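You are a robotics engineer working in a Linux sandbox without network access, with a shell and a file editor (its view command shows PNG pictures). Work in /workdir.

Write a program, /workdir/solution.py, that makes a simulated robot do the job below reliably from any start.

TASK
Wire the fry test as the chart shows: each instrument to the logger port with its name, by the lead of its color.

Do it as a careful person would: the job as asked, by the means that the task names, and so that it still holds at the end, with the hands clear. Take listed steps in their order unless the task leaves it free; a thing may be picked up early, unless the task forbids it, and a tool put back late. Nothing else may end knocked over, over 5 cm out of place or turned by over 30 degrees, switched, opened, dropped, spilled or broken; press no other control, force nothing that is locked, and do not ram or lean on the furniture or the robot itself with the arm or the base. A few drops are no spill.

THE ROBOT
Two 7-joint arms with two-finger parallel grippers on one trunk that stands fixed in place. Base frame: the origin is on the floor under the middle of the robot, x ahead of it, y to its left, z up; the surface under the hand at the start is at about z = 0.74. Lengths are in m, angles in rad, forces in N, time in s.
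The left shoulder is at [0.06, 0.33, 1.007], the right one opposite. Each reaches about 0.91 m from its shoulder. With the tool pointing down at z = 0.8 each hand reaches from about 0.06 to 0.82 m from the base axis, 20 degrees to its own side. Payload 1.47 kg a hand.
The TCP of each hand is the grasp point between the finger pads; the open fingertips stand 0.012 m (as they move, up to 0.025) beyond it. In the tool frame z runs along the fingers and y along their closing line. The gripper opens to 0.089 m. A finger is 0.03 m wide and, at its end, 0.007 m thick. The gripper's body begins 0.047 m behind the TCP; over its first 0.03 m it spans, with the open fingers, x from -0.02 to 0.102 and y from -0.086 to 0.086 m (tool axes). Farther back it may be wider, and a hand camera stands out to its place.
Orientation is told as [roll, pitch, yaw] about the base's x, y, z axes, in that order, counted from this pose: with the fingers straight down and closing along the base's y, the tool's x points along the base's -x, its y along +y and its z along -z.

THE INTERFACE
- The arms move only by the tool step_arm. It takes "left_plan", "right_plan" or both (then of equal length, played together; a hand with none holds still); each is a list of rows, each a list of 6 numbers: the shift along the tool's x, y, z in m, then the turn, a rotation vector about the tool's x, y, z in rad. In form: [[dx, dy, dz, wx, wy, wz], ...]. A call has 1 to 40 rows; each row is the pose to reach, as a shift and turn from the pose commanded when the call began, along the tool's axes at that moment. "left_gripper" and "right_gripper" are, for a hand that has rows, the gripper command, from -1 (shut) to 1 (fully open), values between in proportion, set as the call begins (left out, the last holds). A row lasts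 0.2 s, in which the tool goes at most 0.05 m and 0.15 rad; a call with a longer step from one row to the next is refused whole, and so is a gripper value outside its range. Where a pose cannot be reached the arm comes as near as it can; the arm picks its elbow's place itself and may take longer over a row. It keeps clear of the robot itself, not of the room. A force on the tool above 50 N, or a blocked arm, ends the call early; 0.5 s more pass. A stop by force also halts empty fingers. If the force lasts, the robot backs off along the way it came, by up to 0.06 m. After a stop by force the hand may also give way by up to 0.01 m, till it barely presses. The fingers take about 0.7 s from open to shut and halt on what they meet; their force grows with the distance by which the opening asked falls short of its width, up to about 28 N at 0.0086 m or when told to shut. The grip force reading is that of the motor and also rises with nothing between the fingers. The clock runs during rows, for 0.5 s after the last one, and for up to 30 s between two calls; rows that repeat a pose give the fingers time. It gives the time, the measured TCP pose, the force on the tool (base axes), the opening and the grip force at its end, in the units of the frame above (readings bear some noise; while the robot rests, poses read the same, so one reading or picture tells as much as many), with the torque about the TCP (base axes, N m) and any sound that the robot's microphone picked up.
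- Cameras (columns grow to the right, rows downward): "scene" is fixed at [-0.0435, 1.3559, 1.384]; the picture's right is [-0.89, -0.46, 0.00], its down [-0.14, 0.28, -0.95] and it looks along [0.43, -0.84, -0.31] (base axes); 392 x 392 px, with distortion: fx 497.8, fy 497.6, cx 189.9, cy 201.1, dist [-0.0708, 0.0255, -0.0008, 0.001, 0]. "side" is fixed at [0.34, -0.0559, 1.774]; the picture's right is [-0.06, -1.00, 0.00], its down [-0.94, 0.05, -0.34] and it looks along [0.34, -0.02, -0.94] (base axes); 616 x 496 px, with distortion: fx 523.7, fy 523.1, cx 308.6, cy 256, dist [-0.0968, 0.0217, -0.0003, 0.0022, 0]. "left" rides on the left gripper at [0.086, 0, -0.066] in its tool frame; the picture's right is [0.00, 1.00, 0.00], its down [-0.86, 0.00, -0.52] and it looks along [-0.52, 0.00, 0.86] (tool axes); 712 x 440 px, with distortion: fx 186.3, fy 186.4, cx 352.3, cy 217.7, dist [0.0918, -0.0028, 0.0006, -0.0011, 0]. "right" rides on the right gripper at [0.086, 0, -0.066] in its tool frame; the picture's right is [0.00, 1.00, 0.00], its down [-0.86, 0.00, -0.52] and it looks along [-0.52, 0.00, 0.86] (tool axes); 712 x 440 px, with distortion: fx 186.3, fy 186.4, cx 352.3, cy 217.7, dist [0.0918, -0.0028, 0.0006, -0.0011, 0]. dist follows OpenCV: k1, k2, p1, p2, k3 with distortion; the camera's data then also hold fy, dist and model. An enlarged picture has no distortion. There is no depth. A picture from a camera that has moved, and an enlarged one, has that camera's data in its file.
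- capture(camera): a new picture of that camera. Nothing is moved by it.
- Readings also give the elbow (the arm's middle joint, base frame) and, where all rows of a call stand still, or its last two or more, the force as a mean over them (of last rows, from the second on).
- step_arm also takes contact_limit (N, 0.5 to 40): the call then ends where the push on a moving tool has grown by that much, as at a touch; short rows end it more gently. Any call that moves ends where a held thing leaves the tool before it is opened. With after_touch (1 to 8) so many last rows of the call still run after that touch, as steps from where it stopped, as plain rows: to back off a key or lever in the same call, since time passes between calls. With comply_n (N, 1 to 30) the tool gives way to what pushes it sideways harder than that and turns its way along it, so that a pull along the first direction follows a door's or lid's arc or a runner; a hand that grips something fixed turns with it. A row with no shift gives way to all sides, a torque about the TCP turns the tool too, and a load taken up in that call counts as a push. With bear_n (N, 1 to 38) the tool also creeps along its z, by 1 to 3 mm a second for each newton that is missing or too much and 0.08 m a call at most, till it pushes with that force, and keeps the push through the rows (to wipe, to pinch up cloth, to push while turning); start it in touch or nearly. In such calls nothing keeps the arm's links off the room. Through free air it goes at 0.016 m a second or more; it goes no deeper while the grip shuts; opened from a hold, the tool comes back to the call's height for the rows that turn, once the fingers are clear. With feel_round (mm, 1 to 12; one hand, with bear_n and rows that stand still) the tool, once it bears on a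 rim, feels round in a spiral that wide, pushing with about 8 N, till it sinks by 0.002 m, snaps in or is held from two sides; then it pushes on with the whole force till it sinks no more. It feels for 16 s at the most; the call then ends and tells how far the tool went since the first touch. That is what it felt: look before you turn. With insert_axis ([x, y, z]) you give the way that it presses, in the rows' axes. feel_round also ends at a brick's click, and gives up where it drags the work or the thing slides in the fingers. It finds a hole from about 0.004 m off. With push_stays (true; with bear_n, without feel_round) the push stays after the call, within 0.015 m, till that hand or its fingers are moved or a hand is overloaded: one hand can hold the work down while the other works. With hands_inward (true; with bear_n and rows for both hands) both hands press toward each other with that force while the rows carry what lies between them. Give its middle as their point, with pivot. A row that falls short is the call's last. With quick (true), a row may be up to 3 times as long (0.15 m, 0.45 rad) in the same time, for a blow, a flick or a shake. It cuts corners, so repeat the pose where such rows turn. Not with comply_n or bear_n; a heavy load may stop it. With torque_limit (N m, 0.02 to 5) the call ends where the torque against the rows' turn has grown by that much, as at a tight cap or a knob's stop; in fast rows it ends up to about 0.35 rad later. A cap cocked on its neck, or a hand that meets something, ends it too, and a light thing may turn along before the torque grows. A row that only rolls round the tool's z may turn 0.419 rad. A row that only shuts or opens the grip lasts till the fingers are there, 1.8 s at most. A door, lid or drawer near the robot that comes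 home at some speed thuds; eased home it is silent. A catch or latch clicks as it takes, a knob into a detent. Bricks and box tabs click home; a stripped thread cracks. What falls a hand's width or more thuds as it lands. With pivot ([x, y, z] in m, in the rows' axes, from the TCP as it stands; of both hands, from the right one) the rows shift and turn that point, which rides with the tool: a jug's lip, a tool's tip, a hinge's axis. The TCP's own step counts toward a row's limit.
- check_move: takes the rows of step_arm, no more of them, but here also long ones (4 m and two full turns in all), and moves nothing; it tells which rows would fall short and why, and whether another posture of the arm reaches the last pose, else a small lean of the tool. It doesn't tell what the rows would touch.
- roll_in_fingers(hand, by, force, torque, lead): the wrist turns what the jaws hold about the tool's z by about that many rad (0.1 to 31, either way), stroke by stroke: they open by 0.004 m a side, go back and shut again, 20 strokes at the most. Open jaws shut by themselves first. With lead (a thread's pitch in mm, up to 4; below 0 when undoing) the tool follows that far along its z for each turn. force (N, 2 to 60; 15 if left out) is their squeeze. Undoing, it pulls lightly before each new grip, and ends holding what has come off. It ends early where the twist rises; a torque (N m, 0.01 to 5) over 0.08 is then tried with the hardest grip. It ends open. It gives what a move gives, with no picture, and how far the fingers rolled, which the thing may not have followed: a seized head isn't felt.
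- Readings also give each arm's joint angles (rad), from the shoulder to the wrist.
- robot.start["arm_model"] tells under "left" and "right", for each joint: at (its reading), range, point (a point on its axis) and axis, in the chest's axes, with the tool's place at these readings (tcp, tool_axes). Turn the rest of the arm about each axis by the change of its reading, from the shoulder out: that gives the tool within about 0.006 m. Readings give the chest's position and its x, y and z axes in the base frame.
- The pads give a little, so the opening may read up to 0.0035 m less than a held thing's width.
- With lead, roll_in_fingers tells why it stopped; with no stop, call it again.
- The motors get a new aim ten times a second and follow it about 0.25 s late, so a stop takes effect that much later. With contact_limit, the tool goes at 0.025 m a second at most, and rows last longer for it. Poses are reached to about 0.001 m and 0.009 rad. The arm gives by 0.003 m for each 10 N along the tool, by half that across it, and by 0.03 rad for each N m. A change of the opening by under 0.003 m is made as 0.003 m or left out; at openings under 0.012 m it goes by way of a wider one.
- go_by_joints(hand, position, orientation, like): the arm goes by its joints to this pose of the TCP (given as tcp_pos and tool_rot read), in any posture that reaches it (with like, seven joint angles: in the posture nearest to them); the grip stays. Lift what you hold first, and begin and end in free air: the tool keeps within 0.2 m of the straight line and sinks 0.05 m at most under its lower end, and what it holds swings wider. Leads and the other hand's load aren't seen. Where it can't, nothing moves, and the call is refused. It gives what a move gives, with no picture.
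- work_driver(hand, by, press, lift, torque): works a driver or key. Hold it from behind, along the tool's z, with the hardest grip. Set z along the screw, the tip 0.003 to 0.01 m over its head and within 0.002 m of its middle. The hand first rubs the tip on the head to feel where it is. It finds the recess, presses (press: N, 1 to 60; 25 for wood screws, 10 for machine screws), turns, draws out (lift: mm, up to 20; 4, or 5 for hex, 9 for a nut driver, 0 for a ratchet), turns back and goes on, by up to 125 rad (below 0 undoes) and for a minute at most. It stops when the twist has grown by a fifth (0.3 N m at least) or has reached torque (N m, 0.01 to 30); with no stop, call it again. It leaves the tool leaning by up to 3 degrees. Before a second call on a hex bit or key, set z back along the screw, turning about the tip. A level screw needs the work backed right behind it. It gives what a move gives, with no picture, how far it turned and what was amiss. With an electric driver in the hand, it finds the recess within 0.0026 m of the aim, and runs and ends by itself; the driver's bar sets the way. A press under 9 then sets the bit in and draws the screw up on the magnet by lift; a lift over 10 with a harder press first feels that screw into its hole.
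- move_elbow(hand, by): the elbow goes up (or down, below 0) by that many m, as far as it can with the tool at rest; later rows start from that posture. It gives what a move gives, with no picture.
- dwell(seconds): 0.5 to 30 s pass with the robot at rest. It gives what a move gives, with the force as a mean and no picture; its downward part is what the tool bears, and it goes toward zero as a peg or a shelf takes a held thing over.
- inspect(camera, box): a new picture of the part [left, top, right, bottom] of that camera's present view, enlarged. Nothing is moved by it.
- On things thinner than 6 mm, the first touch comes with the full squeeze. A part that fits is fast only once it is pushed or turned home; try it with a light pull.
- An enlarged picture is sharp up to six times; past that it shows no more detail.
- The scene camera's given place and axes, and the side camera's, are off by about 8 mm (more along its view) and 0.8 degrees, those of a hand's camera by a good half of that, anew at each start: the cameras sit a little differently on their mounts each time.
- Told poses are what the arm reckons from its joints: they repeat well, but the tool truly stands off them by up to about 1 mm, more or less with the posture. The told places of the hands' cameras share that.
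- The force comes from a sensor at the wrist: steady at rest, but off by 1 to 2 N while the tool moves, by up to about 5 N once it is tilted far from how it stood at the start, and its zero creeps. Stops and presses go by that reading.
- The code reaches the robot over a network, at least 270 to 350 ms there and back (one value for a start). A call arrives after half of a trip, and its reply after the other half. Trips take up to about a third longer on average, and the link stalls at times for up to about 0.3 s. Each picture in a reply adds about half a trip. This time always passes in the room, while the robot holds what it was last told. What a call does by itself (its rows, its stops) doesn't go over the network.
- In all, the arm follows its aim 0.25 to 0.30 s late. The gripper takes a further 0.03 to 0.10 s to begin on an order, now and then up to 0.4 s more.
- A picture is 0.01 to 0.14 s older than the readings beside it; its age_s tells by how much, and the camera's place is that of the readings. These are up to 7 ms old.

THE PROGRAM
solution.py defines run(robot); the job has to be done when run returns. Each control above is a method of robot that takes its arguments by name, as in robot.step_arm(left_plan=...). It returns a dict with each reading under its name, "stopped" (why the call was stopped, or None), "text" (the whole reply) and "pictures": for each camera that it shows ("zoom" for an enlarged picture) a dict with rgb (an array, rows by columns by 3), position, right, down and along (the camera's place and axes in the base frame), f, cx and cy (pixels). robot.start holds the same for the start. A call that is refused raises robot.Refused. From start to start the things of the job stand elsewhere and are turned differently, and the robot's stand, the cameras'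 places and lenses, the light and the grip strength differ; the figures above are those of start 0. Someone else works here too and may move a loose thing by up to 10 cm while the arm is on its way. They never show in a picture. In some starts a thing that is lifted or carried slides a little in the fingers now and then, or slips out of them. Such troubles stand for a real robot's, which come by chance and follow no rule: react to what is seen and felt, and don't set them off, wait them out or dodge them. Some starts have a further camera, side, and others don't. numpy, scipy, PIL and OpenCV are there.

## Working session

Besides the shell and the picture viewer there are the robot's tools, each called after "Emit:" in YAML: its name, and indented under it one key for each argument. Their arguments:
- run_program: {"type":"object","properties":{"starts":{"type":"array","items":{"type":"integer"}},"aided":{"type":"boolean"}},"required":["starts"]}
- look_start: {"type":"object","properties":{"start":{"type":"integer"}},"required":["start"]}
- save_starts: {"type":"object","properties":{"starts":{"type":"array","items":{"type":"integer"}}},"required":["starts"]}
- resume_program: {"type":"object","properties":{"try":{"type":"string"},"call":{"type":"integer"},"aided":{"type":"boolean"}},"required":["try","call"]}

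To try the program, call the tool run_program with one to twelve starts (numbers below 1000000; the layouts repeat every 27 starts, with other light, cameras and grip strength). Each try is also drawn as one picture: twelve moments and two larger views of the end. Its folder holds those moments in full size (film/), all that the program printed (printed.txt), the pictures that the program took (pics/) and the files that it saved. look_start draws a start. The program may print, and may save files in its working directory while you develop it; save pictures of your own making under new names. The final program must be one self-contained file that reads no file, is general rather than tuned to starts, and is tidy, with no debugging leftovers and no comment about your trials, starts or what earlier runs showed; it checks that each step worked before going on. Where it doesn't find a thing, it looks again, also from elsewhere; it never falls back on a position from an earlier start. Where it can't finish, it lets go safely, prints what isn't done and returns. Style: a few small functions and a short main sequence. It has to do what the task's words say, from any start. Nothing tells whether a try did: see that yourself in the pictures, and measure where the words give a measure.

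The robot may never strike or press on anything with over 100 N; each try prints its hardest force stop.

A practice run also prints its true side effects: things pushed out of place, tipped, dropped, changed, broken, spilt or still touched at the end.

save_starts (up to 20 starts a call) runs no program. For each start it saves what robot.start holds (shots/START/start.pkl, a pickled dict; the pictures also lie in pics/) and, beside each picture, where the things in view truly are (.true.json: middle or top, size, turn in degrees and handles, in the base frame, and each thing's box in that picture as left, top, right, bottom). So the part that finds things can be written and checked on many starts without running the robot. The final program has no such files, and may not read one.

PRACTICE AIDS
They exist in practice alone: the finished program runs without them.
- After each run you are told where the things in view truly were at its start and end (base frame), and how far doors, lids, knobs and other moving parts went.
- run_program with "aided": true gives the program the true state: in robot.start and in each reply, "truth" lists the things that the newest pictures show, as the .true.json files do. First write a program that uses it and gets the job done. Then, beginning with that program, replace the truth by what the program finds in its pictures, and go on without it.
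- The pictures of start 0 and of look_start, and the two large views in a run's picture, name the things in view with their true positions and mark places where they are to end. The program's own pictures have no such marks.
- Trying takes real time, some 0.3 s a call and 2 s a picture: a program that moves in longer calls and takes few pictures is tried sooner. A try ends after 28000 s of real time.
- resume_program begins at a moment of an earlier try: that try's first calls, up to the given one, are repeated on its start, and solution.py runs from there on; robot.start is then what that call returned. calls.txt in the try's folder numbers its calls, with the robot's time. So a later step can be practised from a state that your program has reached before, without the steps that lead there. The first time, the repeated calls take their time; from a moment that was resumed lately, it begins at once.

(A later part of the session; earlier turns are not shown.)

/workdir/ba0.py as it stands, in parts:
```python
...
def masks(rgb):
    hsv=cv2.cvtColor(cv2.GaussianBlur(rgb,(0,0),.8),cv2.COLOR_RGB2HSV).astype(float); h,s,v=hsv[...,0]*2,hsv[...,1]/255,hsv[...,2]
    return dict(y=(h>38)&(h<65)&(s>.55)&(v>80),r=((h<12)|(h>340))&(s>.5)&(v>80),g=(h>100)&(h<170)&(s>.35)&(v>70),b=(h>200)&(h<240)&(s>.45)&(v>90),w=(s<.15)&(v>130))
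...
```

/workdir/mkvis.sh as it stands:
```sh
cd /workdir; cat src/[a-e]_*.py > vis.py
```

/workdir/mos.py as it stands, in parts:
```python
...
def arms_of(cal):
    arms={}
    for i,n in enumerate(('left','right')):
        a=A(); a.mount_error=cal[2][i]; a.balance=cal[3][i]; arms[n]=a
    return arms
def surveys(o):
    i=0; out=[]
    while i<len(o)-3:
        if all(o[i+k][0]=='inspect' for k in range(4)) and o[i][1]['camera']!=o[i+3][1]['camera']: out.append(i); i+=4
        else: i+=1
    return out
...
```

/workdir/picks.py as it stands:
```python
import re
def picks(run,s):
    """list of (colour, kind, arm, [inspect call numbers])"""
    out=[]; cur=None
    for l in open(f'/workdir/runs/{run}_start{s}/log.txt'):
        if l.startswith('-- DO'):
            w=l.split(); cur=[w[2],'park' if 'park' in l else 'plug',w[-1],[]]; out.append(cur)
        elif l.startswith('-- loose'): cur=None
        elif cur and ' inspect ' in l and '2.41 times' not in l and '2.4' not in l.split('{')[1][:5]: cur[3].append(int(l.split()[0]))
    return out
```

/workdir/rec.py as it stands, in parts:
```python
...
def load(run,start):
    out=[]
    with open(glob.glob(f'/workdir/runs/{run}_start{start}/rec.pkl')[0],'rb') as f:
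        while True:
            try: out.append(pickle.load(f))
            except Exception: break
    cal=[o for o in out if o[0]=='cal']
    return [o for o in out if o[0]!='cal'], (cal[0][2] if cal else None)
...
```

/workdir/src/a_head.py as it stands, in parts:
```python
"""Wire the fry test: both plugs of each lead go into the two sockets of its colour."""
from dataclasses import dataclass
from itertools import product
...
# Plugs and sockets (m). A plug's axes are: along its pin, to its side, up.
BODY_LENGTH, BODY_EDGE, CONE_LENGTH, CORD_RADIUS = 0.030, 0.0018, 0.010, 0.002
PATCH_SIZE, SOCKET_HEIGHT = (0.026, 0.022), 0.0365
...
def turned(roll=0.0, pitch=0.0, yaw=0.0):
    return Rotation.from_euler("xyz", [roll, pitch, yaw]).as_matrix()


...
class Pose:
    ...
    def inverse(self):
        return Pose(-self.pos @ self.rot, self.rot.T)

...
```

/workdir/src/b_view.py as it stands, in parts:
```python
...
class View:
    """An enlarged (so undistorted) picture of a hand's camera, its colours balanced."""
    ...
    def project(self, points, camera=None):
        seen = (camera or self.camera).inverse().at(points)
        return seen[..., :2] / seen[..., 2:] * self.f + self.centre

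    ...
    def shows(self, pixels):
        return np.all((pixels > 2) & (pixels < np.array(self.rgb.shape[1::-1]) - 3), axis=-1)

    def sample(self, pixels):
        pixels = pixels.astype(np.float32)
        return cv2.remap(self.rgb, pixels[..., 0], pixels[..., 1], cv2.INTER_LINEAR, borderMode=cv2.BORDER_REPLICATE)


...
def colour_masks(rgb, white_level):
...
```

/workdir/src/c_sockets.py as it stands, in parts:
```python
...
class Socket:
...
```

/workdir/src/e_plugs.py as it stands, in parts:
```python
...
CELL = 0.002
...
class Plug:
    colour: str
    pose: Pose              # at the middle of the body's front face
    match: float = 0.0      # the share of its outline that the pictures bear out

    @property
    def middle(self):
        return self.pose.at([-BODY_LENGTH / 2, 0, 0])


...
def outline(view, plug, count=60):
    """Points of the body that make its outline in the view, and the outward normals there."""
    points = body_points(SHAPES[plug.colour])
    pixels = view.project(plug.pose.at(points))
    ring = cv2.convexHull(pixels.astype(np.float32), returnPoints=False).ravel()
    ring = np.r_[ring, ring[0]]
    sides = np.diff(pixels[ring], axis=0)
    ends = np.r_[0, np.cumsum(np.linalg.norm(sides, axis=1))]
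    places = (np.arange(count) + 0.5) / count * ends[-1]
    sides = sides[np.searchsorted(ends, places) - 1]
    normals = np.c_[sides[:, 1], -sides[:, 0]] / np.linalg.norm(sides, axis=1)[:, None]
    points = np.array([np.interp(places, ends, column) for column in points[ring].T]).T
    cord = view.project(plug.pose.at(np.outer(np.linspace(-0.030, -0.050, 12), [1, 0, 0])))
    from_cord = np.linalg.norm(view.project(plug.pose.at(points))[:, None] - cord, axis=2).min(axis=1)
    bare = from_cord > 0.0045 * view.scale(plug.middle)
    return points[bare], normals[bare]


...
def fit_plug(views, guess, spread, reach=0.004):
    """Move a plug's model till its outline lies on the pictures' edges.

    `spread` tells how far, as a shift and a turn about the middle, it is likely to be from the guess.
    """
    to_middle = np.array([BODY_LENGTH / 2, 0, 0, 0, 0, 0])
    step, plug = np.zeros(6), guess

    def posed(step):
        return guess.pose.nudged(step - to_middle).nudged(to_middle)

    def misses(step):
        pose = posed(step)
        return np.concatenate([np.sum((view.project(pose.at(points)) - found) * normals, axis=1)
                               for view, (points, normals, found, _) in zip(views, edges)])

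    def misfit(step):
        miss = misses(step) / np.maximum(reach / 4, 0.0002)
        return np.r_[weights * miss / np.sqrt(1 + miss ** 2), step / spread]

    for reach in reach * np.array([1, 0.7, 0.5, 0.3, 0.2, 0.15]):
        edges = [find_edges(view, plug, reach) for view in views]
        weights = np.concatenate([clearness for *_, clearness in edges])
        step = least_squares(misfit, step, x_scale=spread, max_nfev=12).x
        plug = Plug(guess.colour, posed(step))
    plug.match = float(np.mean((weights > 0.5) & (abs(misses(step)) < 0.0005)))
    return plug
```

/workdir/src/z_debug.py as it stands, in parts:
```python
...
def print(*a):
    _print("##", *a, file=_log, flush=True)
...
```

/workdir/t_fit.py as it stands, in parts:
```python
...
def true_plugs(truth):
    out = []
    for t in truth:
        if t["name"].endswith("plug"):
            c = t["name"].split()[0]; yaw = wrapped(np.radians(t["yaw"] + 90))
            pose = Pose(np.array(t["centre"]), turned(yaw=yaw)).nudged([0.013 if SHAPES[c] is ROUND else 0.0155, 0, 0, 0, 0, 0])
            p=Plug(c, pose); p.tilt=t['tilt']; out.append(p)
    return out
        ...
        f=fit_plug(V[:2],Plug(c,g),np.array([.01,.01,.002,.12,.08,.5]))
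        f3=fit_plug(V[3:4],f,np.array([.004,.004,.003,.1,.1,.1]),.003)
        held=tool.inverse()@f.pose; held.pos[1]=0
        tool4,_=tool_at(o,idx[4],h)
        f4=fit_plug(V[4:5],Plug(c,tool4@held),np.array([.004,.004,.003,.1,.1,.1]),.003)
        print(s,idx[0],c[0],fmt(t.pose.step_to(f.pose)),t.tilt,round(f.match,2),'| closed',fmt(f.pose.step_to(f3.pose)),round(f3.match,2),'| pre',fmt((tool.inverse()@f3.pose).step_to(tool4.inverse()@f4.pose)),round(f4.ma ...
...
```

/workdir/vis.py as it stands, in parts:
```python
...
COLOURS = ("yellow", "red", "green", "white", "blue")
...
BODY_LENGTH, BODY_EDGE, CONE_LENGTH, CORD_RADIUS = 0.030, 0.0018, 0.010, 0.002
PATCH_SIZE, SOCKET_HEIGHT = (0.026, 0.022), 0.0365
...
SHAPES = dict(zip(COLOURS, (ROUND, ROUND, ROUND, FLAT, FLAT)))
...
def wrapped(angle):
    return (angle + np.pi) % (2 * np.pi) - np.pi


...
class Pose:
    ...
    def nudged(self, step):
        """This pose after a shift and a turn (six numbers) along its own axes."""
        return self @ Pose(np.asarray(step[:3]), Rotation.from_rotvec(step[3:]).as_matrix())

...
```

```bash
cd /workdir; python3 - <<'EOF'
s=open('src/e_plugs.py').read()
s=s.replace('''    match: float = 0.0      # the share of its outline that the pictures bear out
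''','''    match: float = 0.0      # the share of its outline that the pictures bear out
    held: bool = False
''').replace('''    return points[bare], normals[bare]''','''    if plug.held:           # the pads mirror the plug, which hides where its sides end
        bare &= (points[:, 0] < -0.027) | (normals[:, 1] > 0.9)
    return points[bare], normals[bare]''').replace("plug = Plug(guess.colour, posed(step))","plug = replace(guess, pose=posed(step))")
open('src/e_plugs.py','w').write(s)
s=open('src/a_head.py').read()
s=s.replace("import dataclass","import dataclass, replace").replace("0.030, 0.0018,","0.030, 0.002,").replace("0.0365","0.036")
open('src/a_head.py','w').write(s)
s=open('t_fit.py').read()
s=s.replace("-.0363+","-.036+").replace("f3=fit_plug(V[3:4],f,np.array([.004,.004,.003,.1,.1,.1]),.003)","""f=fit_plug(V[:3],f,np.array([.01,.01,.003,.12,.1,.5]),.002)
        held=tool.inverse()@f.pose; held.pos[1]=0; f=Plug(c,(tool@held),f.match); f.pose.rot=turned(yaw=tool.yaw-np.pi-f.pose.yaw)@f.pose.rot
        f3=fit_plug(V[3:4],replace(f,held=True),np.array([.002,.004,.003,.1,.1,.01]),.003)""").replace("Plug(c,tool4@held),np.array([.004,.004,.003,.1,.1,.1])","Plug(c,tool4@held,held=True),np.array([.002,.004,.003,.1,.1,.01])")
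open('t_fit.py','w').write(s)
EOF
sh mkvis.sh; python3 t_fit.py 0,1,2,3,5
```

```text
0 43 r [ 0.1  0.6  1.2 -0.5 -0.8  0.2] 90 1.0 | closed [ 0.8  1.2 -0.1  0.4 -0.2 -0. ] 1.0 | pre [ 0.7  0.3 -0.7  0.1 -0.2 -0. ] 1.0
0 71 y [ 0.   0.9  0.2 -1.4  1.3  0.5] 89 1.0 | closed [ 1.1  1.5 -0.3  1.3 -1.   0. ] 1.0 | pre [ 0.   0.1  0.2 -0.2  0.1 -0. ] 1.0
0 120 b [-0.8 -0.2  1.3  1.2 -0.1  0.2] 90 1.0 | closed [ 0.1  0.9  0.2 -1.1 -0.1 -0. ] 1.0 | pre [ 0.3  0.3 -0.4  0.   0.2 -0. ] 1.0
0 211 w [-0.1 -0.3  1.2 -0.1 -0.2  0.1] 90 1.0 | closed [ 1.3  1.3 -0.3  0.1 -0.7 -0. ] 1.0 | pre [ 0.1 -0.5 -0.1  0.1  0.1 -0. ] 1.0
0 239 g [-0.4 -0.   1.2 -0.3 -0.4 -0. ] 90 1.0 | closed [ 2.3  1.2 -0.7  0.2 -1.7 -0. ] 1.0 | pre [ 0.1 -0.1 -0.2  0.2  0.3 -0. ] 1.0
0 267 g [-0.9  0.9 -0.2  0.3  1.9  0.2] 88 1.0 | closed [ 1.3  0.9 -0.3 -0.4 -0.9  0. ] 1.0 | pre [ 0.7  0.1  0.3 -0.1 -0.  -0. ] 1.0
0 295 r [-0.5  2.7  1.3  0.8 -0.4  0.3] 90 1.0 | closed [ 0.6  1.5 -0.1  0.2 -0.1 -0. ] 1.0 | pre [ 0.3  0.  -0.4 -0.  -0.2  0. ] 1.0
1 64 y [ 1.3  0.3  1.1 -0.3 -1.2 -0.1] 90 1.0 | closed [ 1.4  0.6 -0.5 -0.9 -0.6 -0.1] 1.0 | pre [-1.6  0.2  0.8 -1.2  1.5  0.1] 0.67
1 91 r [ 0.7  0.   0.8 -0.  -0.6 -0.1] 90 1.0 | closed [ 1.9  0.9 -0.8 -1.  -1.5 -0.1] 1.0 | pre [-1.8 -0.5  0.9 -0.8  1.3  0.1] 0.81
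1 140 w [ 0.4  0.7  1.2  0.  -0.8  0.1] 90 0.96 | closed [ 0.2  0.7 -0.1 -0.4 -0.4 -0.1] 1.0 | pre [ 0.  -0.   0.3  0.1  0.   0. ] 1.0
1 168 b [ 0.2 -0.3  1.4 -0.  -0.6 -0.1] 90 0.99 | closed [ 1.1  0.5 -0.5 -0.3 -0.8 -0. ] 1.0 | pre [ 0.2  0.  -0.4 -0.   0.1  0. ] 1.0
1 196 g [ 0.7  0.5  1.   0.5 -0.8 -0.1] 90 1.0 | closed [ 2.6  0.5 -1.  -1.2 -2.3 -0.1] 1.0 | pre [-0.2  0.3 -0.  -0.2  0.2  0.1] 0.75
1 224 r [ 1.   0.4  1.  -0.3 -1.4 -0.2] 90 1.0 | closed [ 1.6  0.6 -0.7 -0.4 -0.4 -0.1] 1.0 | pre [ 0.3  0.6 -0.3 -0.4  0.1  0. ] 0.76
1 251 g [ 1.1 -0.6  1.2  0.4 -0.4  0.3] 90 1.0 | closed [ 0.2  0.8  0.  -0.1 -0.1  0. ] 1.0 | pre [ 0.3 -0.5 -0.1 -0.1  0.1 -0. ] 0.72
1 279 y [ 0.4  0.1  1.2 -0.2 -0.3  0.2] 90 1.0 | closed [-0.1  0.7  0.  -0.9 -0.1 -0. ] 1.0 | pre [-0.  -0.2  0.1 -0.9  0.   0. ] 0.68
1 307 w [ 0.4 -0.2  1.4  0.1 -0.3  0.4] 90 0.96 | closed [-0.2  0.7  0.1 -0.2 -0.1 -0. ] 1.0 | pre [ 0.2 -0.5 -0.2  0.3  0.3  0. ] 0.82
1 335 b [ 0.7 -0.1  1.2 -0.2 -0.2 -0.1] 90 0.97 | closed [ 0.6  0.1 -0.2  0.4 -0.6 -0.1] 1.0 | pre [ 0.3  0.   0.  -0.7 -0.1  0. ] 0.9
2 43 r [-0.6  0.3  1.   0.5 -0.2 -0. ] 90 1.0 | closed [ 1.4  0.9 -0.3 -1.3 -1.3 -0.1] 1.0 | pre [ 0.3 -0.3 -0.3 -0.2  0.2 -0. ] 1.0
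2 70 y [ 0.1  1.5  0.9  0.1 -0.6 -0.2] 90 1.0 | closed [ 0.5  0.8 -0.1 -0.1 -0.1 -0.1] 1.0 | pre [ 0.5 -0.1 -0.1 -0.7 -0.1 -0. ] 1.0
2 119 b [-0.4 -0.5  0.7 11.8  0.2 -0.1] 90 1.0 | closed [ 0.   0.4 -0.7 -5.3 -0.1  0.1] 1.0 | pre [-0.1 -0.   0.  -0.1 -0.2  0. ] 1.0
2 147 b [-0.9 -0.  -0.   1.   1.1  0.2] 88 1.0 | closed [ 0.3 -0.5 -0.  -0.8 -0.4  0.1] 1.0 | pre [ 0.6  0.5  0.3  0.1 -0.  -0. ] 1.0
2 174 w [-0.3 -0.   0.3  0.  -0.7  0.1] 91 1.0 | closed [-0.1 -0.7  0.2  0.3 -0.2 -0. ] 1.0 | pre [-0.2  0.8  0.  -0.2  0.2  0. ] 1.0
2 202 g [-0.6 -0.3  1.   0.4 -0.5  0.1] 90 1.0 | closed [-0.9  0.8  0.5 -0.6  1.1 -0.1] 1.0 | pre [ 0.4 -0.  -0.  -0.1 -0.1 -0. ] 1.0
2 230 g [-0.8 -0.4 -0.1 -0.5  5.2  0.2] 87 0.98 | closed [ 0.2 -0.4  0.1  0.4 -2.8 -0. ] 1.0 | pre [ 0.3  0.4 -0.   0.2  0.2  0. ] 1.0
2 258 r [-0.7  0.4  0.7  0.4  0.2 -0.1] 90 1.0 | closed [ 2.4  0.6 -0.7 -0.7 -2.2 -0.1] 1.0 | pre [ 0.2  0.3 -0.3  0.4 -0.4  0. ] 0.9
2 286 y [ 0.1 -0.2  0.6 -0.2 -0.5 -0.3] 90 1.0 | closed [ 2.2  0.7 -0.6 -0.5 -1.5 -0.1] 1.0 | pre [-0.3  0.   0.1 -0.8  0.5  0. ] 0.97
2 314 w [-0.7  0.   1.1 -0.1 -0.2  0.1] 90 1.0 | closed [-0.1 -0.3  0.1  0.1 -0.   0. ] 1.0 | pre [-0.1  0.2  0.   0.   0.2 -0. ] 1.0
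2 342 b [-0.6 -0.9  1.1 -0.3 -0.3 -0.4] 90 1.0 | closed [-0.2 -0.2  0.2  0.3  0.1  0. ] 1.0 | pre [ 0.2  0.4 -0.  -0.1 -0.2 -0.1] 1.0
3 64 y [-0.3  0.1  1.1  0.2 -0.7 -0. ] 90 1.0 | closed [ 0.6 -0.4 -0.1  0.2 -0.5 -0. ] 1.0 | pre [ 1.7  0.1 -0.8  1.7 -1.1  0. ] 0.89
3 92 r [-0.7 -1.2  1.3  0.1 -0.9  0.4] 90 1.0 | closed [ 0.7 -0.7 -0.1 -0.  -0.6  0.1] 1.0 | pre [ 0.4 -0.1 -0.3  0.5 -0.  -0. ] 1.0
3 141 b [-0.4  0.7  1.4  0.2 -0.3  0.1] 90 1.0 | closed [ 0.2 -0.4 -0.1 -0.4 -0.3 -0. ] 1.0 | pre [ 0.4 -0.1 -0.2  0.1  0.  -0. ] 1.0
3 211 w [-0.6 -0.   1.4 -0.  -0.4  0.1] 90 0.97 | closed [-3.2 -0.4  1.5 -0.2  1.5  0.1] 1.0 | pre [ 0.2 -0.  -0.   0.1  0.5 -0.1] 1.0
3 239 g [-1.1 -2.8  1.5  1.3 -0.2 -0.2] 90 0.88 | closed [-0.2  1.6  0.2  1.1 -1.   0. ] 0.29 | pre [ 0.5 -1.4 -2.   4.5  2.5 -0.1] 0.65
3 266 g [-0.7  0.1  0.4 -0.6  0.7  0.3] 89 0.98 | closed [ 2.  -0.7 -0.4  2.3 -2.4  0. ] 0.89 | pre [-0.4  0.5 -0.1 -1.  -0.   0. ] 1.0
3 294 r [ 0.2 -0.7  1.1  0.9 -0.7 -0.1] 90 1.0 | closed [ 1.6 -0.6 -0.6  0.7 -1.1  0. ] 1.0 | pre [ 0.3 -0.2 -0.1  0.3 -0.2 -0. ] 1.0
3 322 y [ 0.   0.9  1.  -0.6 -0.7  0.3] 90 1.0 | closed [-0.  -0.9  0.1  1.  -0.   0.1] 1.0 | pre [ 0.2  0.1  0.   1.  -0.4 -0. ] 1.0
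3 350 w [-0.3 -1.7  1.3  0.2 -0.5 -0.2] 90 1.0 | closed [-0.2 -0.8  0.  -0.4 -0.1  0. ] 1.0 | pre [-0.8  0.2  0.   0.1  0.1  0. ] 1.0
3 378 b [ 0.5 -4.7  1.   0.5  0.3 -0.6] 90 0.95 | closed [-0.4 -0.6  1.4 -0.6 -2.5  0. ] 1.0 | pre [-0.8  0.3 -0.3  0.1 -0.2 -0. ] 0.97
5 64 y [-1.7  1.1  0.8  1.6 -0.1 -0.1] 90 1.0 | closed [ 1.3 -0.1 -0.4 -0.4 -1.2  0.1] 1.0 | pre [ 0.3 -0.  -0.5 -0.6 -0.3  0. ] 1.0
5 92 r [-0.7 -0.1  0.7 -0.  -0.4  0.2] 90 1.0 | closed [ 1.6  0.1 -0.6  0.  -1.2  0. ] 1.0 | pre [-0.1  0.4  0.2 -0.7 -0.1 -0. ] 1.0
5 139 w [-1.3  1.9  0.8 -0.1 -0.8  0.3] 90 0.94 | closed [-1.   0.2  0.5  0.3  0.2  0. ] 1.0 | pre [ 0.3  0.2  0.4 -0.   0.   0. ] 0.97
5 167 b [-1.3 -0.4  0.7  0.1 -0.6  0.2] 90 1.0 | closed [ 0.7  0.5 -0.2  0.2 -0.5  0. ] 1.0 | pre [-0.1 -0.7  0.7  0.1 -1.8  0. ] 1.0
5 194 g [-1.3 -2.1  0.9  0.6 -0.5 -0.4] 90 1.0 | closed [ 0.   0.6 -0.  -0.2 -0.4 -0. ] 1.0 | pre [ 0.7 -0.6  0.7 -0.1 -0.3  0. ] 1.0
5 222 r [-1.   0.   1.   0.1 -0.1  0.1] 90 1.0 | closed [ 1.6  0.1 -0.4 -0.5 -1.5 -0. ] 1.0 | pre [ 0.5  0.1 -0.4  0.4  0.1  0. ] 1.0
5 250 g [-2.1 -0.3 -0.  -0.6  1.5 -0.3] 88 1.0 | closed [ 0.4 -0.3  0.   1.  -0.8  0.1] 1.0 | pre [ 0.1  0.7  0.   0.1 -0.2 -0. ] 1.0
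5 278 y [-0.7  0.3  1.1 -0.4 -0.2 -0.4] 90 1.0 | closed [ 1.7 -0.1 -0.7  0.4 -1.3  0. ] 1.0 | pre [ 1.   0.2 -0.3 -0.6 -0.8 -0.1] 1.0
5 306 w [-1.6 -2.1  1.1  0.1 -1.  -0.1] 90 1.0 | closed [-0.5  0.1  0.1 -0.   0.2  0. ] 1.0 | pre [ 0.6 -0.1  0.6 -0.  -2.  -0.1] 0.93
5 334 b [-1.   0.5  0.8  0.  -0.6 -0.4] 90 1.0 | closed [-0.2  0.3  0.2 -0.1  0.   0.1] 1.0 | pre [ 0.1  0.  -0.3 -0.1 -0.1 -0. ] 1.0
0.2796781063079834
```

```bash
cd /workdir; cat >> src/e_plugs.py <<'EOF'
class TableMap:
    """The table from above, at the height of a lying plug, pieced together from several views."""

    def __init__(self, views, bench):
        xs = bench.front + np.arange(-0.32, 0.14, CELL)
        ys = np.arange(bench.right - 0.25, bench.left + 0.35, CELL)
        self.places = np.stack(np.meshgrid(xs, ys, [bench.top + 0.006], indexing="ij"), axis=-1)[:, :, 0]
        self.views, self.source = views, np.full(self.places.shape[:2], -1)
        rgb, nearest = np.zeros(self.places.shape, np.float32), np.full(self.source.shape, np.inf)
        for index, view in enumerate(views):
            pixels = view.project(self.places)
            distance = np.linalg.norm(self.places - view.camera.pos, axis=2)
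            better = view.shows(pixels) & (distance < nearest) & ~bench.hides(self.places, view.camera.pos)
            rgb[better], nearest[better], self.source[better] = view.sample(pixels)[better], distance[better], index
        wood = cv2.medianBlur(rgb.max(axis=2).clip(0, 255).astype(np.uint8), 41)
        self.masks = colour_masks(rgb, np.maximum(wood, 0.6 * np.median(wood[self.source >= 0])))

    def plugs(self, colour):
        """Yields what looks like a plug of that colour, the likeliest first."""
        yaws = np.linspace(-np.pi, np.pi, 24, endpoint=False)
        mask = self.masks[colour].astype(np.float32)
        scores = np.array([cv2.filter2D(mask, -1, plug_template(SHAPES[colour], yaw)) for yaw in yaws])
        while scores.max() > 0.3:
            k, i, j = np.unravel_index(scores.argmax(), scores.shape)
            log_score = scores.max()
            scores[:, np.linalg.norm(self.places - self.places[i, j], axis=2) < 0.025] = 0
            pose = Pose(self.places[i, j], turned(yaw=yaws[k])).nudged([BODY_LENGTH / 2, 0, 0, 0, 0, 0])
            plug = fit_plug([self.views[self.source[i, j]]], Plug(colour, pose), [0.01, 0.01, 0.001, 0.05, 0.05, 0.3])
            plug.score = log_score
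            yield plug


def plug_template(shape, yaw):
    """Scores a colour mask for a plug's body with the cord at its back and nothing round it."""
    x, y = np.mgrid[-19:20, -19:20] * CELL
    along, across = x * np.cos(yaw) + y * np.sin(yaw), abs(y * np.cos(yaw) - x * np.sin(yaw))
    outside = np.maximum(abs(along) - BODY_LENGTH / 2, across - shape.width / 2)
    body, cord = outside < 0, (along < -0.020) & (along > -0.036) & (across < 0.003)
    around = (outside > 0.005) & (outside < 0.012) & ((along > 0) | (across > 0.008))
    return np.float32(0.8 * body / body.sum() + 0.2 * cord / cord.sum() - around / around.sum())


EOF
cat >> src/c_sockets.py <<'EOF'
class Bench:
    """The row of instruments on the table, as their sockets tell it."""

    def __init__(self, sockets):
        self.sockets = sockets
        x, y, z = np.array([socket.pose.pos for socket in sockets]).T
        self.front, self.top = np.median(x), np.median(z) - SOCKET_HEIGHT
        self.left, self.right = y.max() + 0.03, y.min() - 0.135

    def hides(self, places, eye):
        """Which of these places lie behind the instruments' fronts, seen from the eye."""
        ahead = np.maximum(places[..., 0] - eye[0], 1e-6)
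        y = eye[1] + (places[..., 1] - eye[1]) * (self.front - eye[0]) / ahead
        past = places[..., 1]
        return (places[..., 0] > self.front - 0.002) & (np.maximum(y, past) > self.right) & (np.minimum(y, past) < self.left)


EOF
sh mkvis.sh; cat > t_det.py <<'EOF'
from t_fit import *
from mos import surveys
import itertools
run=sys.argv[1]
for s in sys.argv[2].split(','):
    o,cal=load(run,s); arms=arms_of(cal)
    bench=Bench([Socket(c,Pose(p,np.eye(3))) for c,p in zip(cal[0],cal[1])])
    for i in surveys(o)[1:int(sys.argv[3])]:
        t0=time.time()
        V=[View(o[i+k][2]['pictures']['zoom'],arms[o[i+k][1]['camera']]) for k in range(4)]
        T=[]
        for k in range(4):
            for p in true_plugs(o[i+k][2]['truth']):
                if not any(q.colour==p.colour and np.linalg.norm(q.pose.pos-p.pose.pos)<.005 for q in T): T.append(p)
        M=TableMap(V,bench); line=''
        for c in COLOURS:
            F=list(itertools.islice(M.plugs(c),4)); used=[]
            for t in T:
                if t.colour!=c or t.pose.pos[2]>.77: continue
                f=min(F,key=lambda f:np.linalg.norm(f.middle-t.middle)) if F else None
                if f is None or np.linalg.norm(f.middle-t.middle)>.015: line+=f' MISS {c}{t.middle*1e3}'; continue
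                used.append(f); e=np.linalg.norm((f.middle-t.middle)[:2])*1e3; a=np.degrees(wrapped(f.pose.yaw-t.pose.yaw))
                if e>3.5 or abs(a)>5 or f.score<.7 or f.match<.7: line+=f' {c[0]}(e{e:.0f} a{a:.0f} s{f.score:.2f} m{f.match:.2f})'
            for f in F:
                if not any(f is u for u in used): line+=f' FALSE {c[0]}{(f.middle[:2]*1e3).round().astype(int)} s{f.score:.2f} m{f.match:.2f}'
        print(s,i,line)
print(time.time()-t0)
EOF
python3 t_det.py 008 0,3,7 12
```

```text
0 37  FALSE y[642 241] s0.66 m0.28 FALSE y[545 -57] s0.62 m0.41 FALSE r[590 113] s0.67 m0.33 FALSE r[661 319] s0.64 m0.28 FALSE g[ 599 -343] s0.62 m0.45 FALSE g[ 627 -125] s0.62 m0.30 FALSE w[ 451 -137] s0.87 m0.00 FALSE w[450 -91] s0.86 m0.00 FALSE b[632 -23] s0.52 m0.19 FALSE b[ 545 -433] s0.47 m0.27
0 65  FALSE y[648 229] s0.70 m0.36 FALSE y[555 -50] s0.60 m0.19 FALSE r[654 238] s0.55 m0.31 FALSE r[637 120] s0.49 m0.37 FALSE r[621 184] s0.48 m0.35 FALSE g[ 600 -343] s0.63 m0.44 FALSE g[ 629 -125] s0.61 m0.31 FALSE w[451 -65] s0.90 m0.00 FALSE w[ 454 -268] s0.86 m0.00 FALSE b[ 546 -434] s0.52 m0.25 FALSE b[633 -23] s0.52 m0.20
0 93  FALSE y[698  40] s0.72 m0.17 FALSE y[647 236] s0.59 m0.35 FALSE y[650  40] s0.54 m0.26 FALSE r[651 237] s0.58 m0.26 FALSE r[635 126] s0.48 m0.31 FALSE r[652 103] s0.47 m0.37 FALSE g[ 628 -125] s0.61 m0.31 FALSE g[ 600 -343] s0.60 m0.44 FALSE w[451 -50] s0.88 m0.00 FALSE w[461 186] s0.87 m0.00 FALSE b[631 -22] s0.51 m0.20 FALSE b[ 547 -434] s0.48 m0.22
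0 114  FALSE y[703  32] s0.72 m0.13 FALSE y[645 235] s0.63 m0.24 FALSE y[648  40] s0.54 m0.28 FALSE r[651 238] s0.57 m0.26 FALSE r[637 118] s0.49 m0.39 FALSE r[639 157] s0.48 m0.31 FALSE g[560 -63] s0.58 m0.19 FALSE g[ 593 -286] s0.57 m0.28 FALSE w[461 182] s0.87 m0.00 FALSE w[451 -85] s0.86 m0.00 FALSE b[630 -21] s0.52 m0.19 FALSE b[ 546 -434] s0.52 m0.27
0 142  FALSE y[701  29] s0.72 m0.33 FALSE y[646 234] s0.64 m0.24 FALSE y[652  40] s0.54 m0.28 FALSE r[652 242] s0.60 m0.33 FALSE r[637 112] s0.49 m0.37 FALSE r[633 157] s0.48 m0.07 FALSE g[ 593 -286] s0.58 m0.28 FALSE g[557 -65] s0.58 m0.37 FALSE w[ 456 -170] s0.90 m0.04 FALSE w[461 182] s0.89 m0.00 FALSE b[ 547 -434] s0.53 m0.29 FALSE b[ 696 -101] s0.41 m0.06 FALSE b[ 462 -416] s0.35 m0.11
0 163  FALSE y[703  32] s0.72 m0.17 FALSE y[646 233] s0.64 m0.26 FALSE y[650  40] s0.54 m0.26 FALSE r[651 238] s0.58 m0.26 FALSE r[637 118] s0.49 m0.37 FALSE r[638 161] s0.48 m0.31 FALSE g[ 593 -280] s0.60 m0.26 FALSE g[556 -65] s0.57 m0.41 FALSE w[451 -49] s0.90 m0.00 FALSE w[ 453 -272] s0.87 m0.00 FALSE b[ 546 -435] s0.52 m0.26 FALSE b[705 -96] s0.42 m0.13 FALSE b[ 520 -427] s0.35 m0.04
0 184  FALSE y[704  29] s0.70 m0.30 FALSE y[646 233] s0.64 m0.26 FALSE y[650  40] s0.53 m0.26 FALSE r[652 242] s0.60 m0.41 FALSE r[634 133] s0.48 m0.32 FALSE r[652 105] s0.47 m0.35 FALSE g[ 593 -285] s0.59 m0.22 FALSE g[556 -66] s0.55 m0.44 FALSE w[ 454 -139] s0.87 m0.00 FALSE w[ 455 -276] s0.87 m0.00 FALSE b[ 542 -434] s0.46 m0.15 FALSE b[ 697 -100] s0.43 m0.11 FALSE b[ 463 -420] s0.36 m0.18
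0 205  FALSE y[704  32] s0.72 m0.13 FALSE y[645 234] s0.61 m0.26 FALSE y[649  40] s0.54 m0.26 FALSE r[651 237] s0.59 m0.26 FALSE r[637 115] s0.50 m0.37 FALSE r[638 161] s0.48 m0.30 FALSE g[ 593 -285] s0.61 m0.26 FALSE g[557 -65] s0.57 m0.37 FALSE w[ 456 -268] s0.87 m0.00 FALSE w[ 453 -167] s0.86 m0.00 FALSE b[ 543 -435] s0.46 m0.20 FALSE b[704 -97] s0.44 m0.13 FALSE b[ 462 -414] s0.38 m0.11
0 233  FALSE y[702  32] s0.75 m0.19 FALSE y[645 229] s0.68 m0.30 FALSE y[649  40] s0.55 m0.28 FALSE r[651 238] s0.58 m0.31 FALSE r[637 116] s0.49 m0.35 FALSE r[642 147] s0.48 m0.36 FALSE g[560 -64] s0.57 m0.31 FALSE g[ 589 -278] s0.54 m0.41 FALSE w[461 182] s0.87 m0.00 FALSE w[ 454 -274] s0.87 m0.00 FALSE w[ 456 -189] s0.86 m0.05 FALSE b[ 547 -434] s0.50 m0.31 FALSE b[ 694 -101] s0.47 m0.09 FALSE b[ 464 -423] s0.35 m0.11
0 261  FALSE y[703  30] s0.76 m0.28 FALSE y[648 230] s0.66 m0.24 FALSE y[649  40] s0.55 m0.26 FALSE r[651 238] s0.56 m0.26 FALSE r[652 106] s0.49 m0.35 FALSE r[630 216] s0.47 m0.22 FALSE g[ 597 -250] s0.58 m0.30 FALSE g[ 583 -189] s0.45 m0.43 FALSE g[ 602 -146] s0.43 m0.37 w(e5 a0 s0.95 m0.43) FALSE w[451 -52] s0.88 m0.00 FALSE w[ 458 -201] s0.87 m0.20 FALSE w[461 185] s0.87 m0.00 FALSE b[ 548 -435] s0.52 m0.27 FALSE b[705 -96] s0.49 m0.13 FALSE b[ 518 -438] s0.35 m0.31
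0 289  FALSE y[705  37] s0.74 m0.15 FALSE y[646 234] s0.66 m0.22 FALSE y[649  40] s0.54 m0.26 FALSE r[651 238] s0.58 m0.26 FALSE r[637 118] s0.49 m0.43 FALSE r[631 216] s0.47 m0.28 FALSE g[ 698 -187] s0.54 m0.37 FALSE g[ 597 -104] s0.45 m0.30 FALSE g[ 608 -137] s0.41 m0.41 FALSE g[ 672 -182] s0.40 m0.34 FALSE w[451 -50] s0.87 m0.00 FALSE w[463 182] s0.87 m0.00 FALSE w[ 452 -137] s0.86 m0.00 FALSE b[ 547 -436] s0.51 m0.28 FALSE b[ 701 -101] s0.50 m0.17 FALSE b[ 670 -102] s0.36 m0.06
3 37  FALSE y[564 327] s0.66 m0.31 FALSE y[585  24] s0.64 m0.15 FALSE r[617  95] s0.69 m0.31 FALSE r[654 302] s0.59 m0.43 FALSE g[550 -68] s0.65 m0.24 FALSE g[ 607 -293] s0.59 m0.22 FALSE w[ 462 -245] s0.89 m0.00 FALSE w[ 460 -208] s0.86 m0.00 FALSE b[ 600 -459] s0.52 m0.22 FALSE b[646 -47] s0.52 m0.24
3 58  FALSE y[566 328] s0.66 m0.33 FALSE y[580  25] s0.65 m0.13 FALSE r[519   4] s0.68 m0.18 FALSE r[575 183] s0.58 m0.36 FALSE g[550 -68] s0.65 m0.22 FALSE g[ 606 -292] s0.58 m0.26 FALSE w[ 462 -250] s0.86 m0.00 FALSE w[ 464 -207] s0.85 m0.00 FALSE b[647 -47] s0.52 m0.26 FALSE b[ 597 -459] s0.52 m0.15
3 86  FALSE y[696  40] s0.73 m0.34 FALSE y[554 322] s0.66 m0.31 FALSE y[672  27] s0.61 m0.32 FALSE r[519  -5] s0.65 m0.09 FALSE r[582 185] s0.58 m0.36 FALSE g[550 -68] s0.67 m0.26 FALSE g[ 611 -292] s0.59 m0.25 FALSE w[462 173] s0.87 m0.00 FALSE w[ 462 -211] s0.85 m0.00 FALSE b[ 598 -460] s0.52 m0.20 FALSE b[643 -50] s0.49 m0.09
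3 114  FALSE y[695  40] s0.76 m0.31 FALSE y[555 322] s0.68 m0.37 FALSE y[664  27] s0.61 m0.37 FALSE r[592 205] s0.61 m0.31 FALSE r[617  58] s0.42 m0.39 FALSE r[594  95] s0.40 m0.39 FALSE g[550 -68] s0.66 m0.24 FALSE g[ 606 -293] s0.59 m0.22 FALSE w[ 461 -253] s0.87 m0.00 FALSE w[ 461 -211] s0.86 m0.00 FALSE b[ 599 -461] s0.52 m0.24 FALSE b[641 -51] s0.51 m0.13
3 135  FALSE y[695  40] s0.77 m0.33 FALSE y[551 322] s0.66 m0.33 FALSE y[664  27] s0.61 m0.37 FALSE r[592 205] s0.60 m0.30 FALSE r[616  58] s0.42 m0.30 FALSE r[567 169] s0.41 m0.31 FALSE g[ 604 -294] s0.59 m0.15 FALSE g[550 -68] s0.48 m0.26 w(e7 a0 s0.92 m0.64) FALSE w[ 462 -249] s0.86 m0.00 FALSE w[ 464 -210] s0.86 m0.00 FALSE b[ 600 -461] s0.53 m0.25 FALSE b[645 -47] s0.51 m0.26
3 163  FALSE y[695  40] s0.77 m0.34 FALSE y[556 323] s0.67 m0.33 FALSE y[664  27] s0.63 m0.39 FALSE r[592 205] s0.60 m0.28 FALSE r[616  58] s0.42 m0.30 FALSE r[566 184] s0.41 m0.20 FALSE g[585 -90] s0.61 m0.33 FALSE g[ 600 -296] s0.60 m0.39 FALSE w[ 462 -252] s0.86 m0.00 FALSE w[ 459 -200] s0.85 m0.00 FALSE b[ 602 -462] s0.53 m0.29 FALSE b[ 700 -103] s0.46 m0.11 FALSE b[ 673 -102] s0.36 m0.09
3 184  FALSE y[695  40] s0.76 m0.35 FALSE y[552 322] s0.64 m0.33 FALSE y[664  27] s0.60 m0.39 FALSE r[594 204] s0.59 m0.36 FALSE r[567 185] s0.43 m0.26 FALSE r[622  52] s0.42 m0.35 g(e0 a1 s0.70 m0.89) FALSE g[ 606 -305] s0.62 m0.22 FALSE g[564 -71] s0.45 m0.41 FALSE w[457  27] s0.90 m0.00 FALSE w[464 186] s0.89 m0.00 FALSE b[ 594 -457] s0.48 m0.16 FALSE b[ 698 -100] s0.48 m0.15 FALSE b[ 641 -476] s0.37 m0.22
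3 205  FALSE y[696  40] s0.76 m0.34 FALSE y[556 323] s0.66 m0.35 FALSE y[664  27] s0.61 m0.44 FALSE r[592 205] s0.59 m0.28 FALSE r[620  53] s0.42 m0.39 FALSE r[566 184] s0.42 m0.22 FALSE g[ 600 -291] s0.58 m0.31 FALSE g[558 -60] s0.44 m0.15 FALSE w[ 461 -247] s0.86 m0.00 FALSE w[ 460 -200] s0.86 m0.00 FALSE b[ 601 -453] s0.55 m0.25 FALSE b[ 698 -101] s0.49 m0.17 FALSE b[664 -97] s0.35 m0.29
3 233  FALSE y[695  40] s0.76 m0.36 FALSE y[554 322] s0.68 m0.35 FALSE y[664  27] s0.65 m0.41 FALSE r[594 204] s0.63 m0.36 FALSE r[577 118] s0.41 m0.43 FALSE r[567 171] s0.41 m0.31 g(e4 a19 s0.65 m0.43) g(e1 a-0 s0.94 m0.64) FALSE g[ 598 -295] s0.58 m0.15 FALSE g[556 -72] s0.47 m0.43 FALSE w[460  21] s0.88 m0.00 FALSE w[459  62] s0.87 m0.00 FALSE w[ 462 -260] s0.87 m0.00 FALSE b[ 602 -453] s0.55 m0.28 FALSE b[ 710 -101] s0.50 m0.20 FALSE b[ 575 -437] s0.36 m0.04
3 260  FALSE y[695  40] s0.76 m0.33 FALSE y[556 323] s0.66 m0.35 FALSE y[664  27] s0.64 m0.39 FALSE r[592 205] s0.59 m0.26 FALSE r[616  59] s0.42 m0.28 FALSE r[567 185] s0.41 m0.22 FALSE g[ 613 -259] s0.60 m0.33 FALSE g[ 615 -141] s0.45 m0.30 FALSE g[ 637 -109] s0.45 m0.70 FALSE w[459 -14] s0.89 m0.00 FALSE w[463 186] s0.87 m0.00 FALSE w[457  75] s0.86 m0.00 FALSE b[ 606 -441] s0.58 m0.29 FALSE b[705 -94] s0.44 m0.19 FALSE b[697 -16] s0.41 m0.26
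3 288  FALSE y[695  40] s0.76 m0.34 FALSE y[555 323] s0.67 m0.35 FALSE y[656  42] s0.57 m0.43 FALSE r[592 205] s0.61 m0.30 FALSE r[618  56] s0.42 m0.48 FALSE r[566 184] s0.42 m0.22 FALSE g[ 696 -189] s0.51 m0.42 FALSE g[ 604 -128] s0.44 m0.37 FALSE g[ 673 -184] s0.42 m0.38 FALSE g[ 612 -150] s0.41 m0.13 FALSE w[464 185] s0.87 m0.00 FALSE w[464 212] s0.82 m0.00 FALSE w[461 373] s0.82 m0.00 FALSE b[ 605 -441] s0.56 m0.31 FALSE b[705 -95] s0.42 m0.25 FALSE b[702 -22] s0.40 m0.11
7 37  FALSE y[639 488] s0.68 m0.20 FALSE y[584 182] s0.65 m0.41 FALSE r[620 431] s0.64 m0.21 FALSE r[626 215] s0.63 m0.35 FALSE g[616   5] s0.66 m0.11 FALSE g[ 634 -224] s0.63 m0.35 FALSE w[466 216] s0.79 m0.00 FALSE w[ 468 -485] s0.77 m0.00 b(e2 a0 s0.95 m0.47) FALSE b[ 565 -297] s0.51 m0.19 FALSE b[543 113] s0.47 m0.20
7 58  FALSE y[636 489] s0.68 m0.16 FALSE y[611 496] s0.59 m0.35 r(e4 a-0 s0.96 m1.00) FALSE r[614 351] s0.70 m0.41 FALSE r[621 132] s0.56 m0.45 FALSE g[622   4] s0.68 m0.20 FALSE g[ 634 -224] s0.63 m0.33 FALSE w[469 539] s0.88 m0.13 FALSE w[466 219] s0.80 m0.00 b(e2 a0 s0.95 m0.47) FALSE b[ 565 -293] s0.51 m0.19 FALSE b[544 110] s0.46 m0.18
7 86  FALSE y[637 488] s0.66 m0.16 FALSE y[696 204] s0.63 m0.28 FALSE y[599 480] s0.60 m0.33 FALSE r[610 355] s0.63 m0.32 FALSE r[686 129] s0.60 m0.36 FALSE g[616   5] s0.64 m0.17 FALSE g[ 635 -224] s0.62 m0.33 FALSE w[471 542] s0.86 m0.15 FALSE w[465 170] s0.82 m0.00 FALSE b[ 564 -293] s0.50 m0.20 FALSE b[544 110] s0.46 m0.16
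7 114  FALSE y[695 205] s0.76 m0.31 FALSE y[636 489] s0.68 m0.25 FALSE y[611 496] s0.60 m0.33 FALSE r[711 154] s0.78 m0.77 FALSE r[605 368] s0.63 m0.31 FALSE r[592 273] s0.49 m0.39 FALSE g[612  -8] s0.64 m0.41 FALSE g[ 635 -224] s0.62 m0.37 FALSE w[470 535] s0.87 m0.09 FALSE w[469 217] s0.81 m0.00 b(e2 a1 s0.95 m0.51) FALSE b[ 563 -292] s0.50 m0.13 FALSE b[543 110] s0.47 m0.20
7 142  FALSE y[696 204] s0.72 m0.33 FALSE y[635 489] s0.68 m0.18 FALSE y[589 295] s0.59 m0.33 r(e2 a-179 s0.87 m0.92) FALSE r[704 148] s0.58 m0.24 FALSE r[692  55] s0.55 m0.28 FALSE r[710  71] s0.53 m0.41 FALSE g[616   5] s0.68 m0.17 FALSE g[ 634 -224] s0.62 m0.33 FALSE w[470 538] s0.87 m0.16 FALSE w[465 214] s0.82 m0.00 FALSE b[ 564 -298] s0.50 m0.19 FALSE b[544 110] s0.47 m0.18
7 163  FALSE y[696 205] s0.72 m0.31 FALSE y[636 486] s0.68 m0.18 FALSE y[611 496] s0.60 m0.36 r(e2 a-178 s0.87 m0.92) FALSE r[703 148] s0.56 m0.23 FALSE r[694  79] s0.53 m0.28 FALSE r[668  60] s0.51 m0.30 g(e1 a0 s0.92 m0.57) FALSE g[628  99] s0.59 m0.31 FALSE g[ 618 -134] s0.58 m0.24 FALSE w[465 539] s0.89 m0.07 FALSE w[464 213] s0.83 m0.00 FALSE b[ 562 -297] s0.50 m0.17 FALSE b[544 110] s0.46 m0.16
7 184  FALSE y[696 205] s0.74 m0.24 FALSE y[640 488] s0.66 m0.22 FALSE y[612 496] s0.60 m0.38 r(e2 a-179 s0.88 m0.91) FALSE r[707 149] s0.58 m0.24 FALSE r[696  80] s0.57 m0.24 FALSE r[670  60] s0.53 m0.26 g(e4 a-5 s0.90 m0.47) FALSE g[652 141] s0.57 m0.19 FALSE g[584 -25] s0.57 m0.24 MISS white[620.5 137.  754. ] FALSE w[635 131] s0.94 m0.46 FALSE w[467 535] s0.86 m0.04 FALSE w[464 211] s0.83 m0.00 b(e1 a1 s0.78 m0.46) FALSE b[ 567 -292] s0.50 m0.22 FALSE b[541 113] s0.40 m0.15
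7 212  FALSE y[696 205] s0.75 m0.28 FALSE y[638 488] s0.68 m0.20 FALSE y[612 496] s0.61 m0.35 r(e2 a-179 s0.87 m0.94) FALSE r[706 149] s0.58 m0.30 FALSE r[700  76] s0.53 m0.17 FALSE r[624  92] s0.51 m0.11 g(e4 a3 s0.91 m0.74) FALSE g[585 -46] s0.64 m0.24 FALSE g[645 139] s0.53 m0.21 FALSE w[469 532] s0.85 m0.04 FALSE w[465 219] s0.78 m0.00 FALSE w[465 450] s0.76 m0.00 FALSE b[ 565 -297] s0.50 m0.19 FALSE b[543 109] s0.49 m0.16
7 233  FALSE y[696 205] s0.76 m0.39 FALSE y[633 486] s0.68 m0.18 FALSE y[609 497] s0.60 m0.35 r(e2 a-179 s0.88 m0.92) FALSE r[703 148] s0.56 m0.26 FALSE r[702  65] s0.47 m0.37 FALSE r[663  57] s0.47 m0.22 g(e7 a7 s0.93 m0.57) FALSE g[649 141] s0.55 m0.33 FALSE g[572  89] s0.53 m0.37 FALSE w[470 533] s0.86 m0.07 FALSE w[ 468 -484] s0.82 m0.00 FALSE w[464 215] s0.78 m0.00 FALSE b[ 562 -297] s0.50 m0.15 FALSE b[547 114] s0.44 m0.29
7 261  FALSE y[708 199] s0.73 m0.30 FALSE y[633 486] s0.66 m0.16 FALSE y[609 496] s0.60 m0.35 r(e2 a-179 s0.86 m0.92) FALSE r[702 148] s0.64 m0.11 FALSE r[694  78] s0.56 m0.24 FALSE r[642 125] s0.55 m0.33 g(e5 a-6 s0.92 m0.48) FALSE g[527  17] s0.52 m0.20 FALSE g[655 140] s0.51 m0.19 w(e5 a0 s0.97 m0.78) FALSE w[ 467 -213] s0.73 m0.00 FALSE w[ 464 -358] s0.72 m0.00 FALSE w[ 466 -240] s0.72 m0.00 FALSE b[703  15] s0.61 m0.19 FALSE b[ 564 -297] s0.47 m0.22 FALSE b[535  25] s0.36 m0.13
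7 280  FALSE y[696 204] s0.71 m0.31 FALSE y[638 488] s0.69 m0.20 FALSE y[611 496] s0.60 m0.35 r(e2 a-179 s0.88 m0.91) FALSE r[696  78] s0.56 m0.26 FALSE r[704 148] s0.56 m0.20 FALSE r[642 125] s0.56 m0.37 g(e5 a-5 s0.93 m0.48) FALSE g[655 140] s0.54 m0.20 FALSE g[524  13] s0.53 m0.16 FALSE w[468 219] s0.79 m0.00 FALSE w[470 534] s0.77 m0.14 FALSE w[ 467 -478] s0.77 m0.00 b(e1 a-1 s0.86 m0.50) FALSE b[703  18] s0.60 m0.20 FALSE b[ 562 -296] s0.47 m0.19 FALSE b[464 -34] s0.36 m0.11
1.7908306121826172
```

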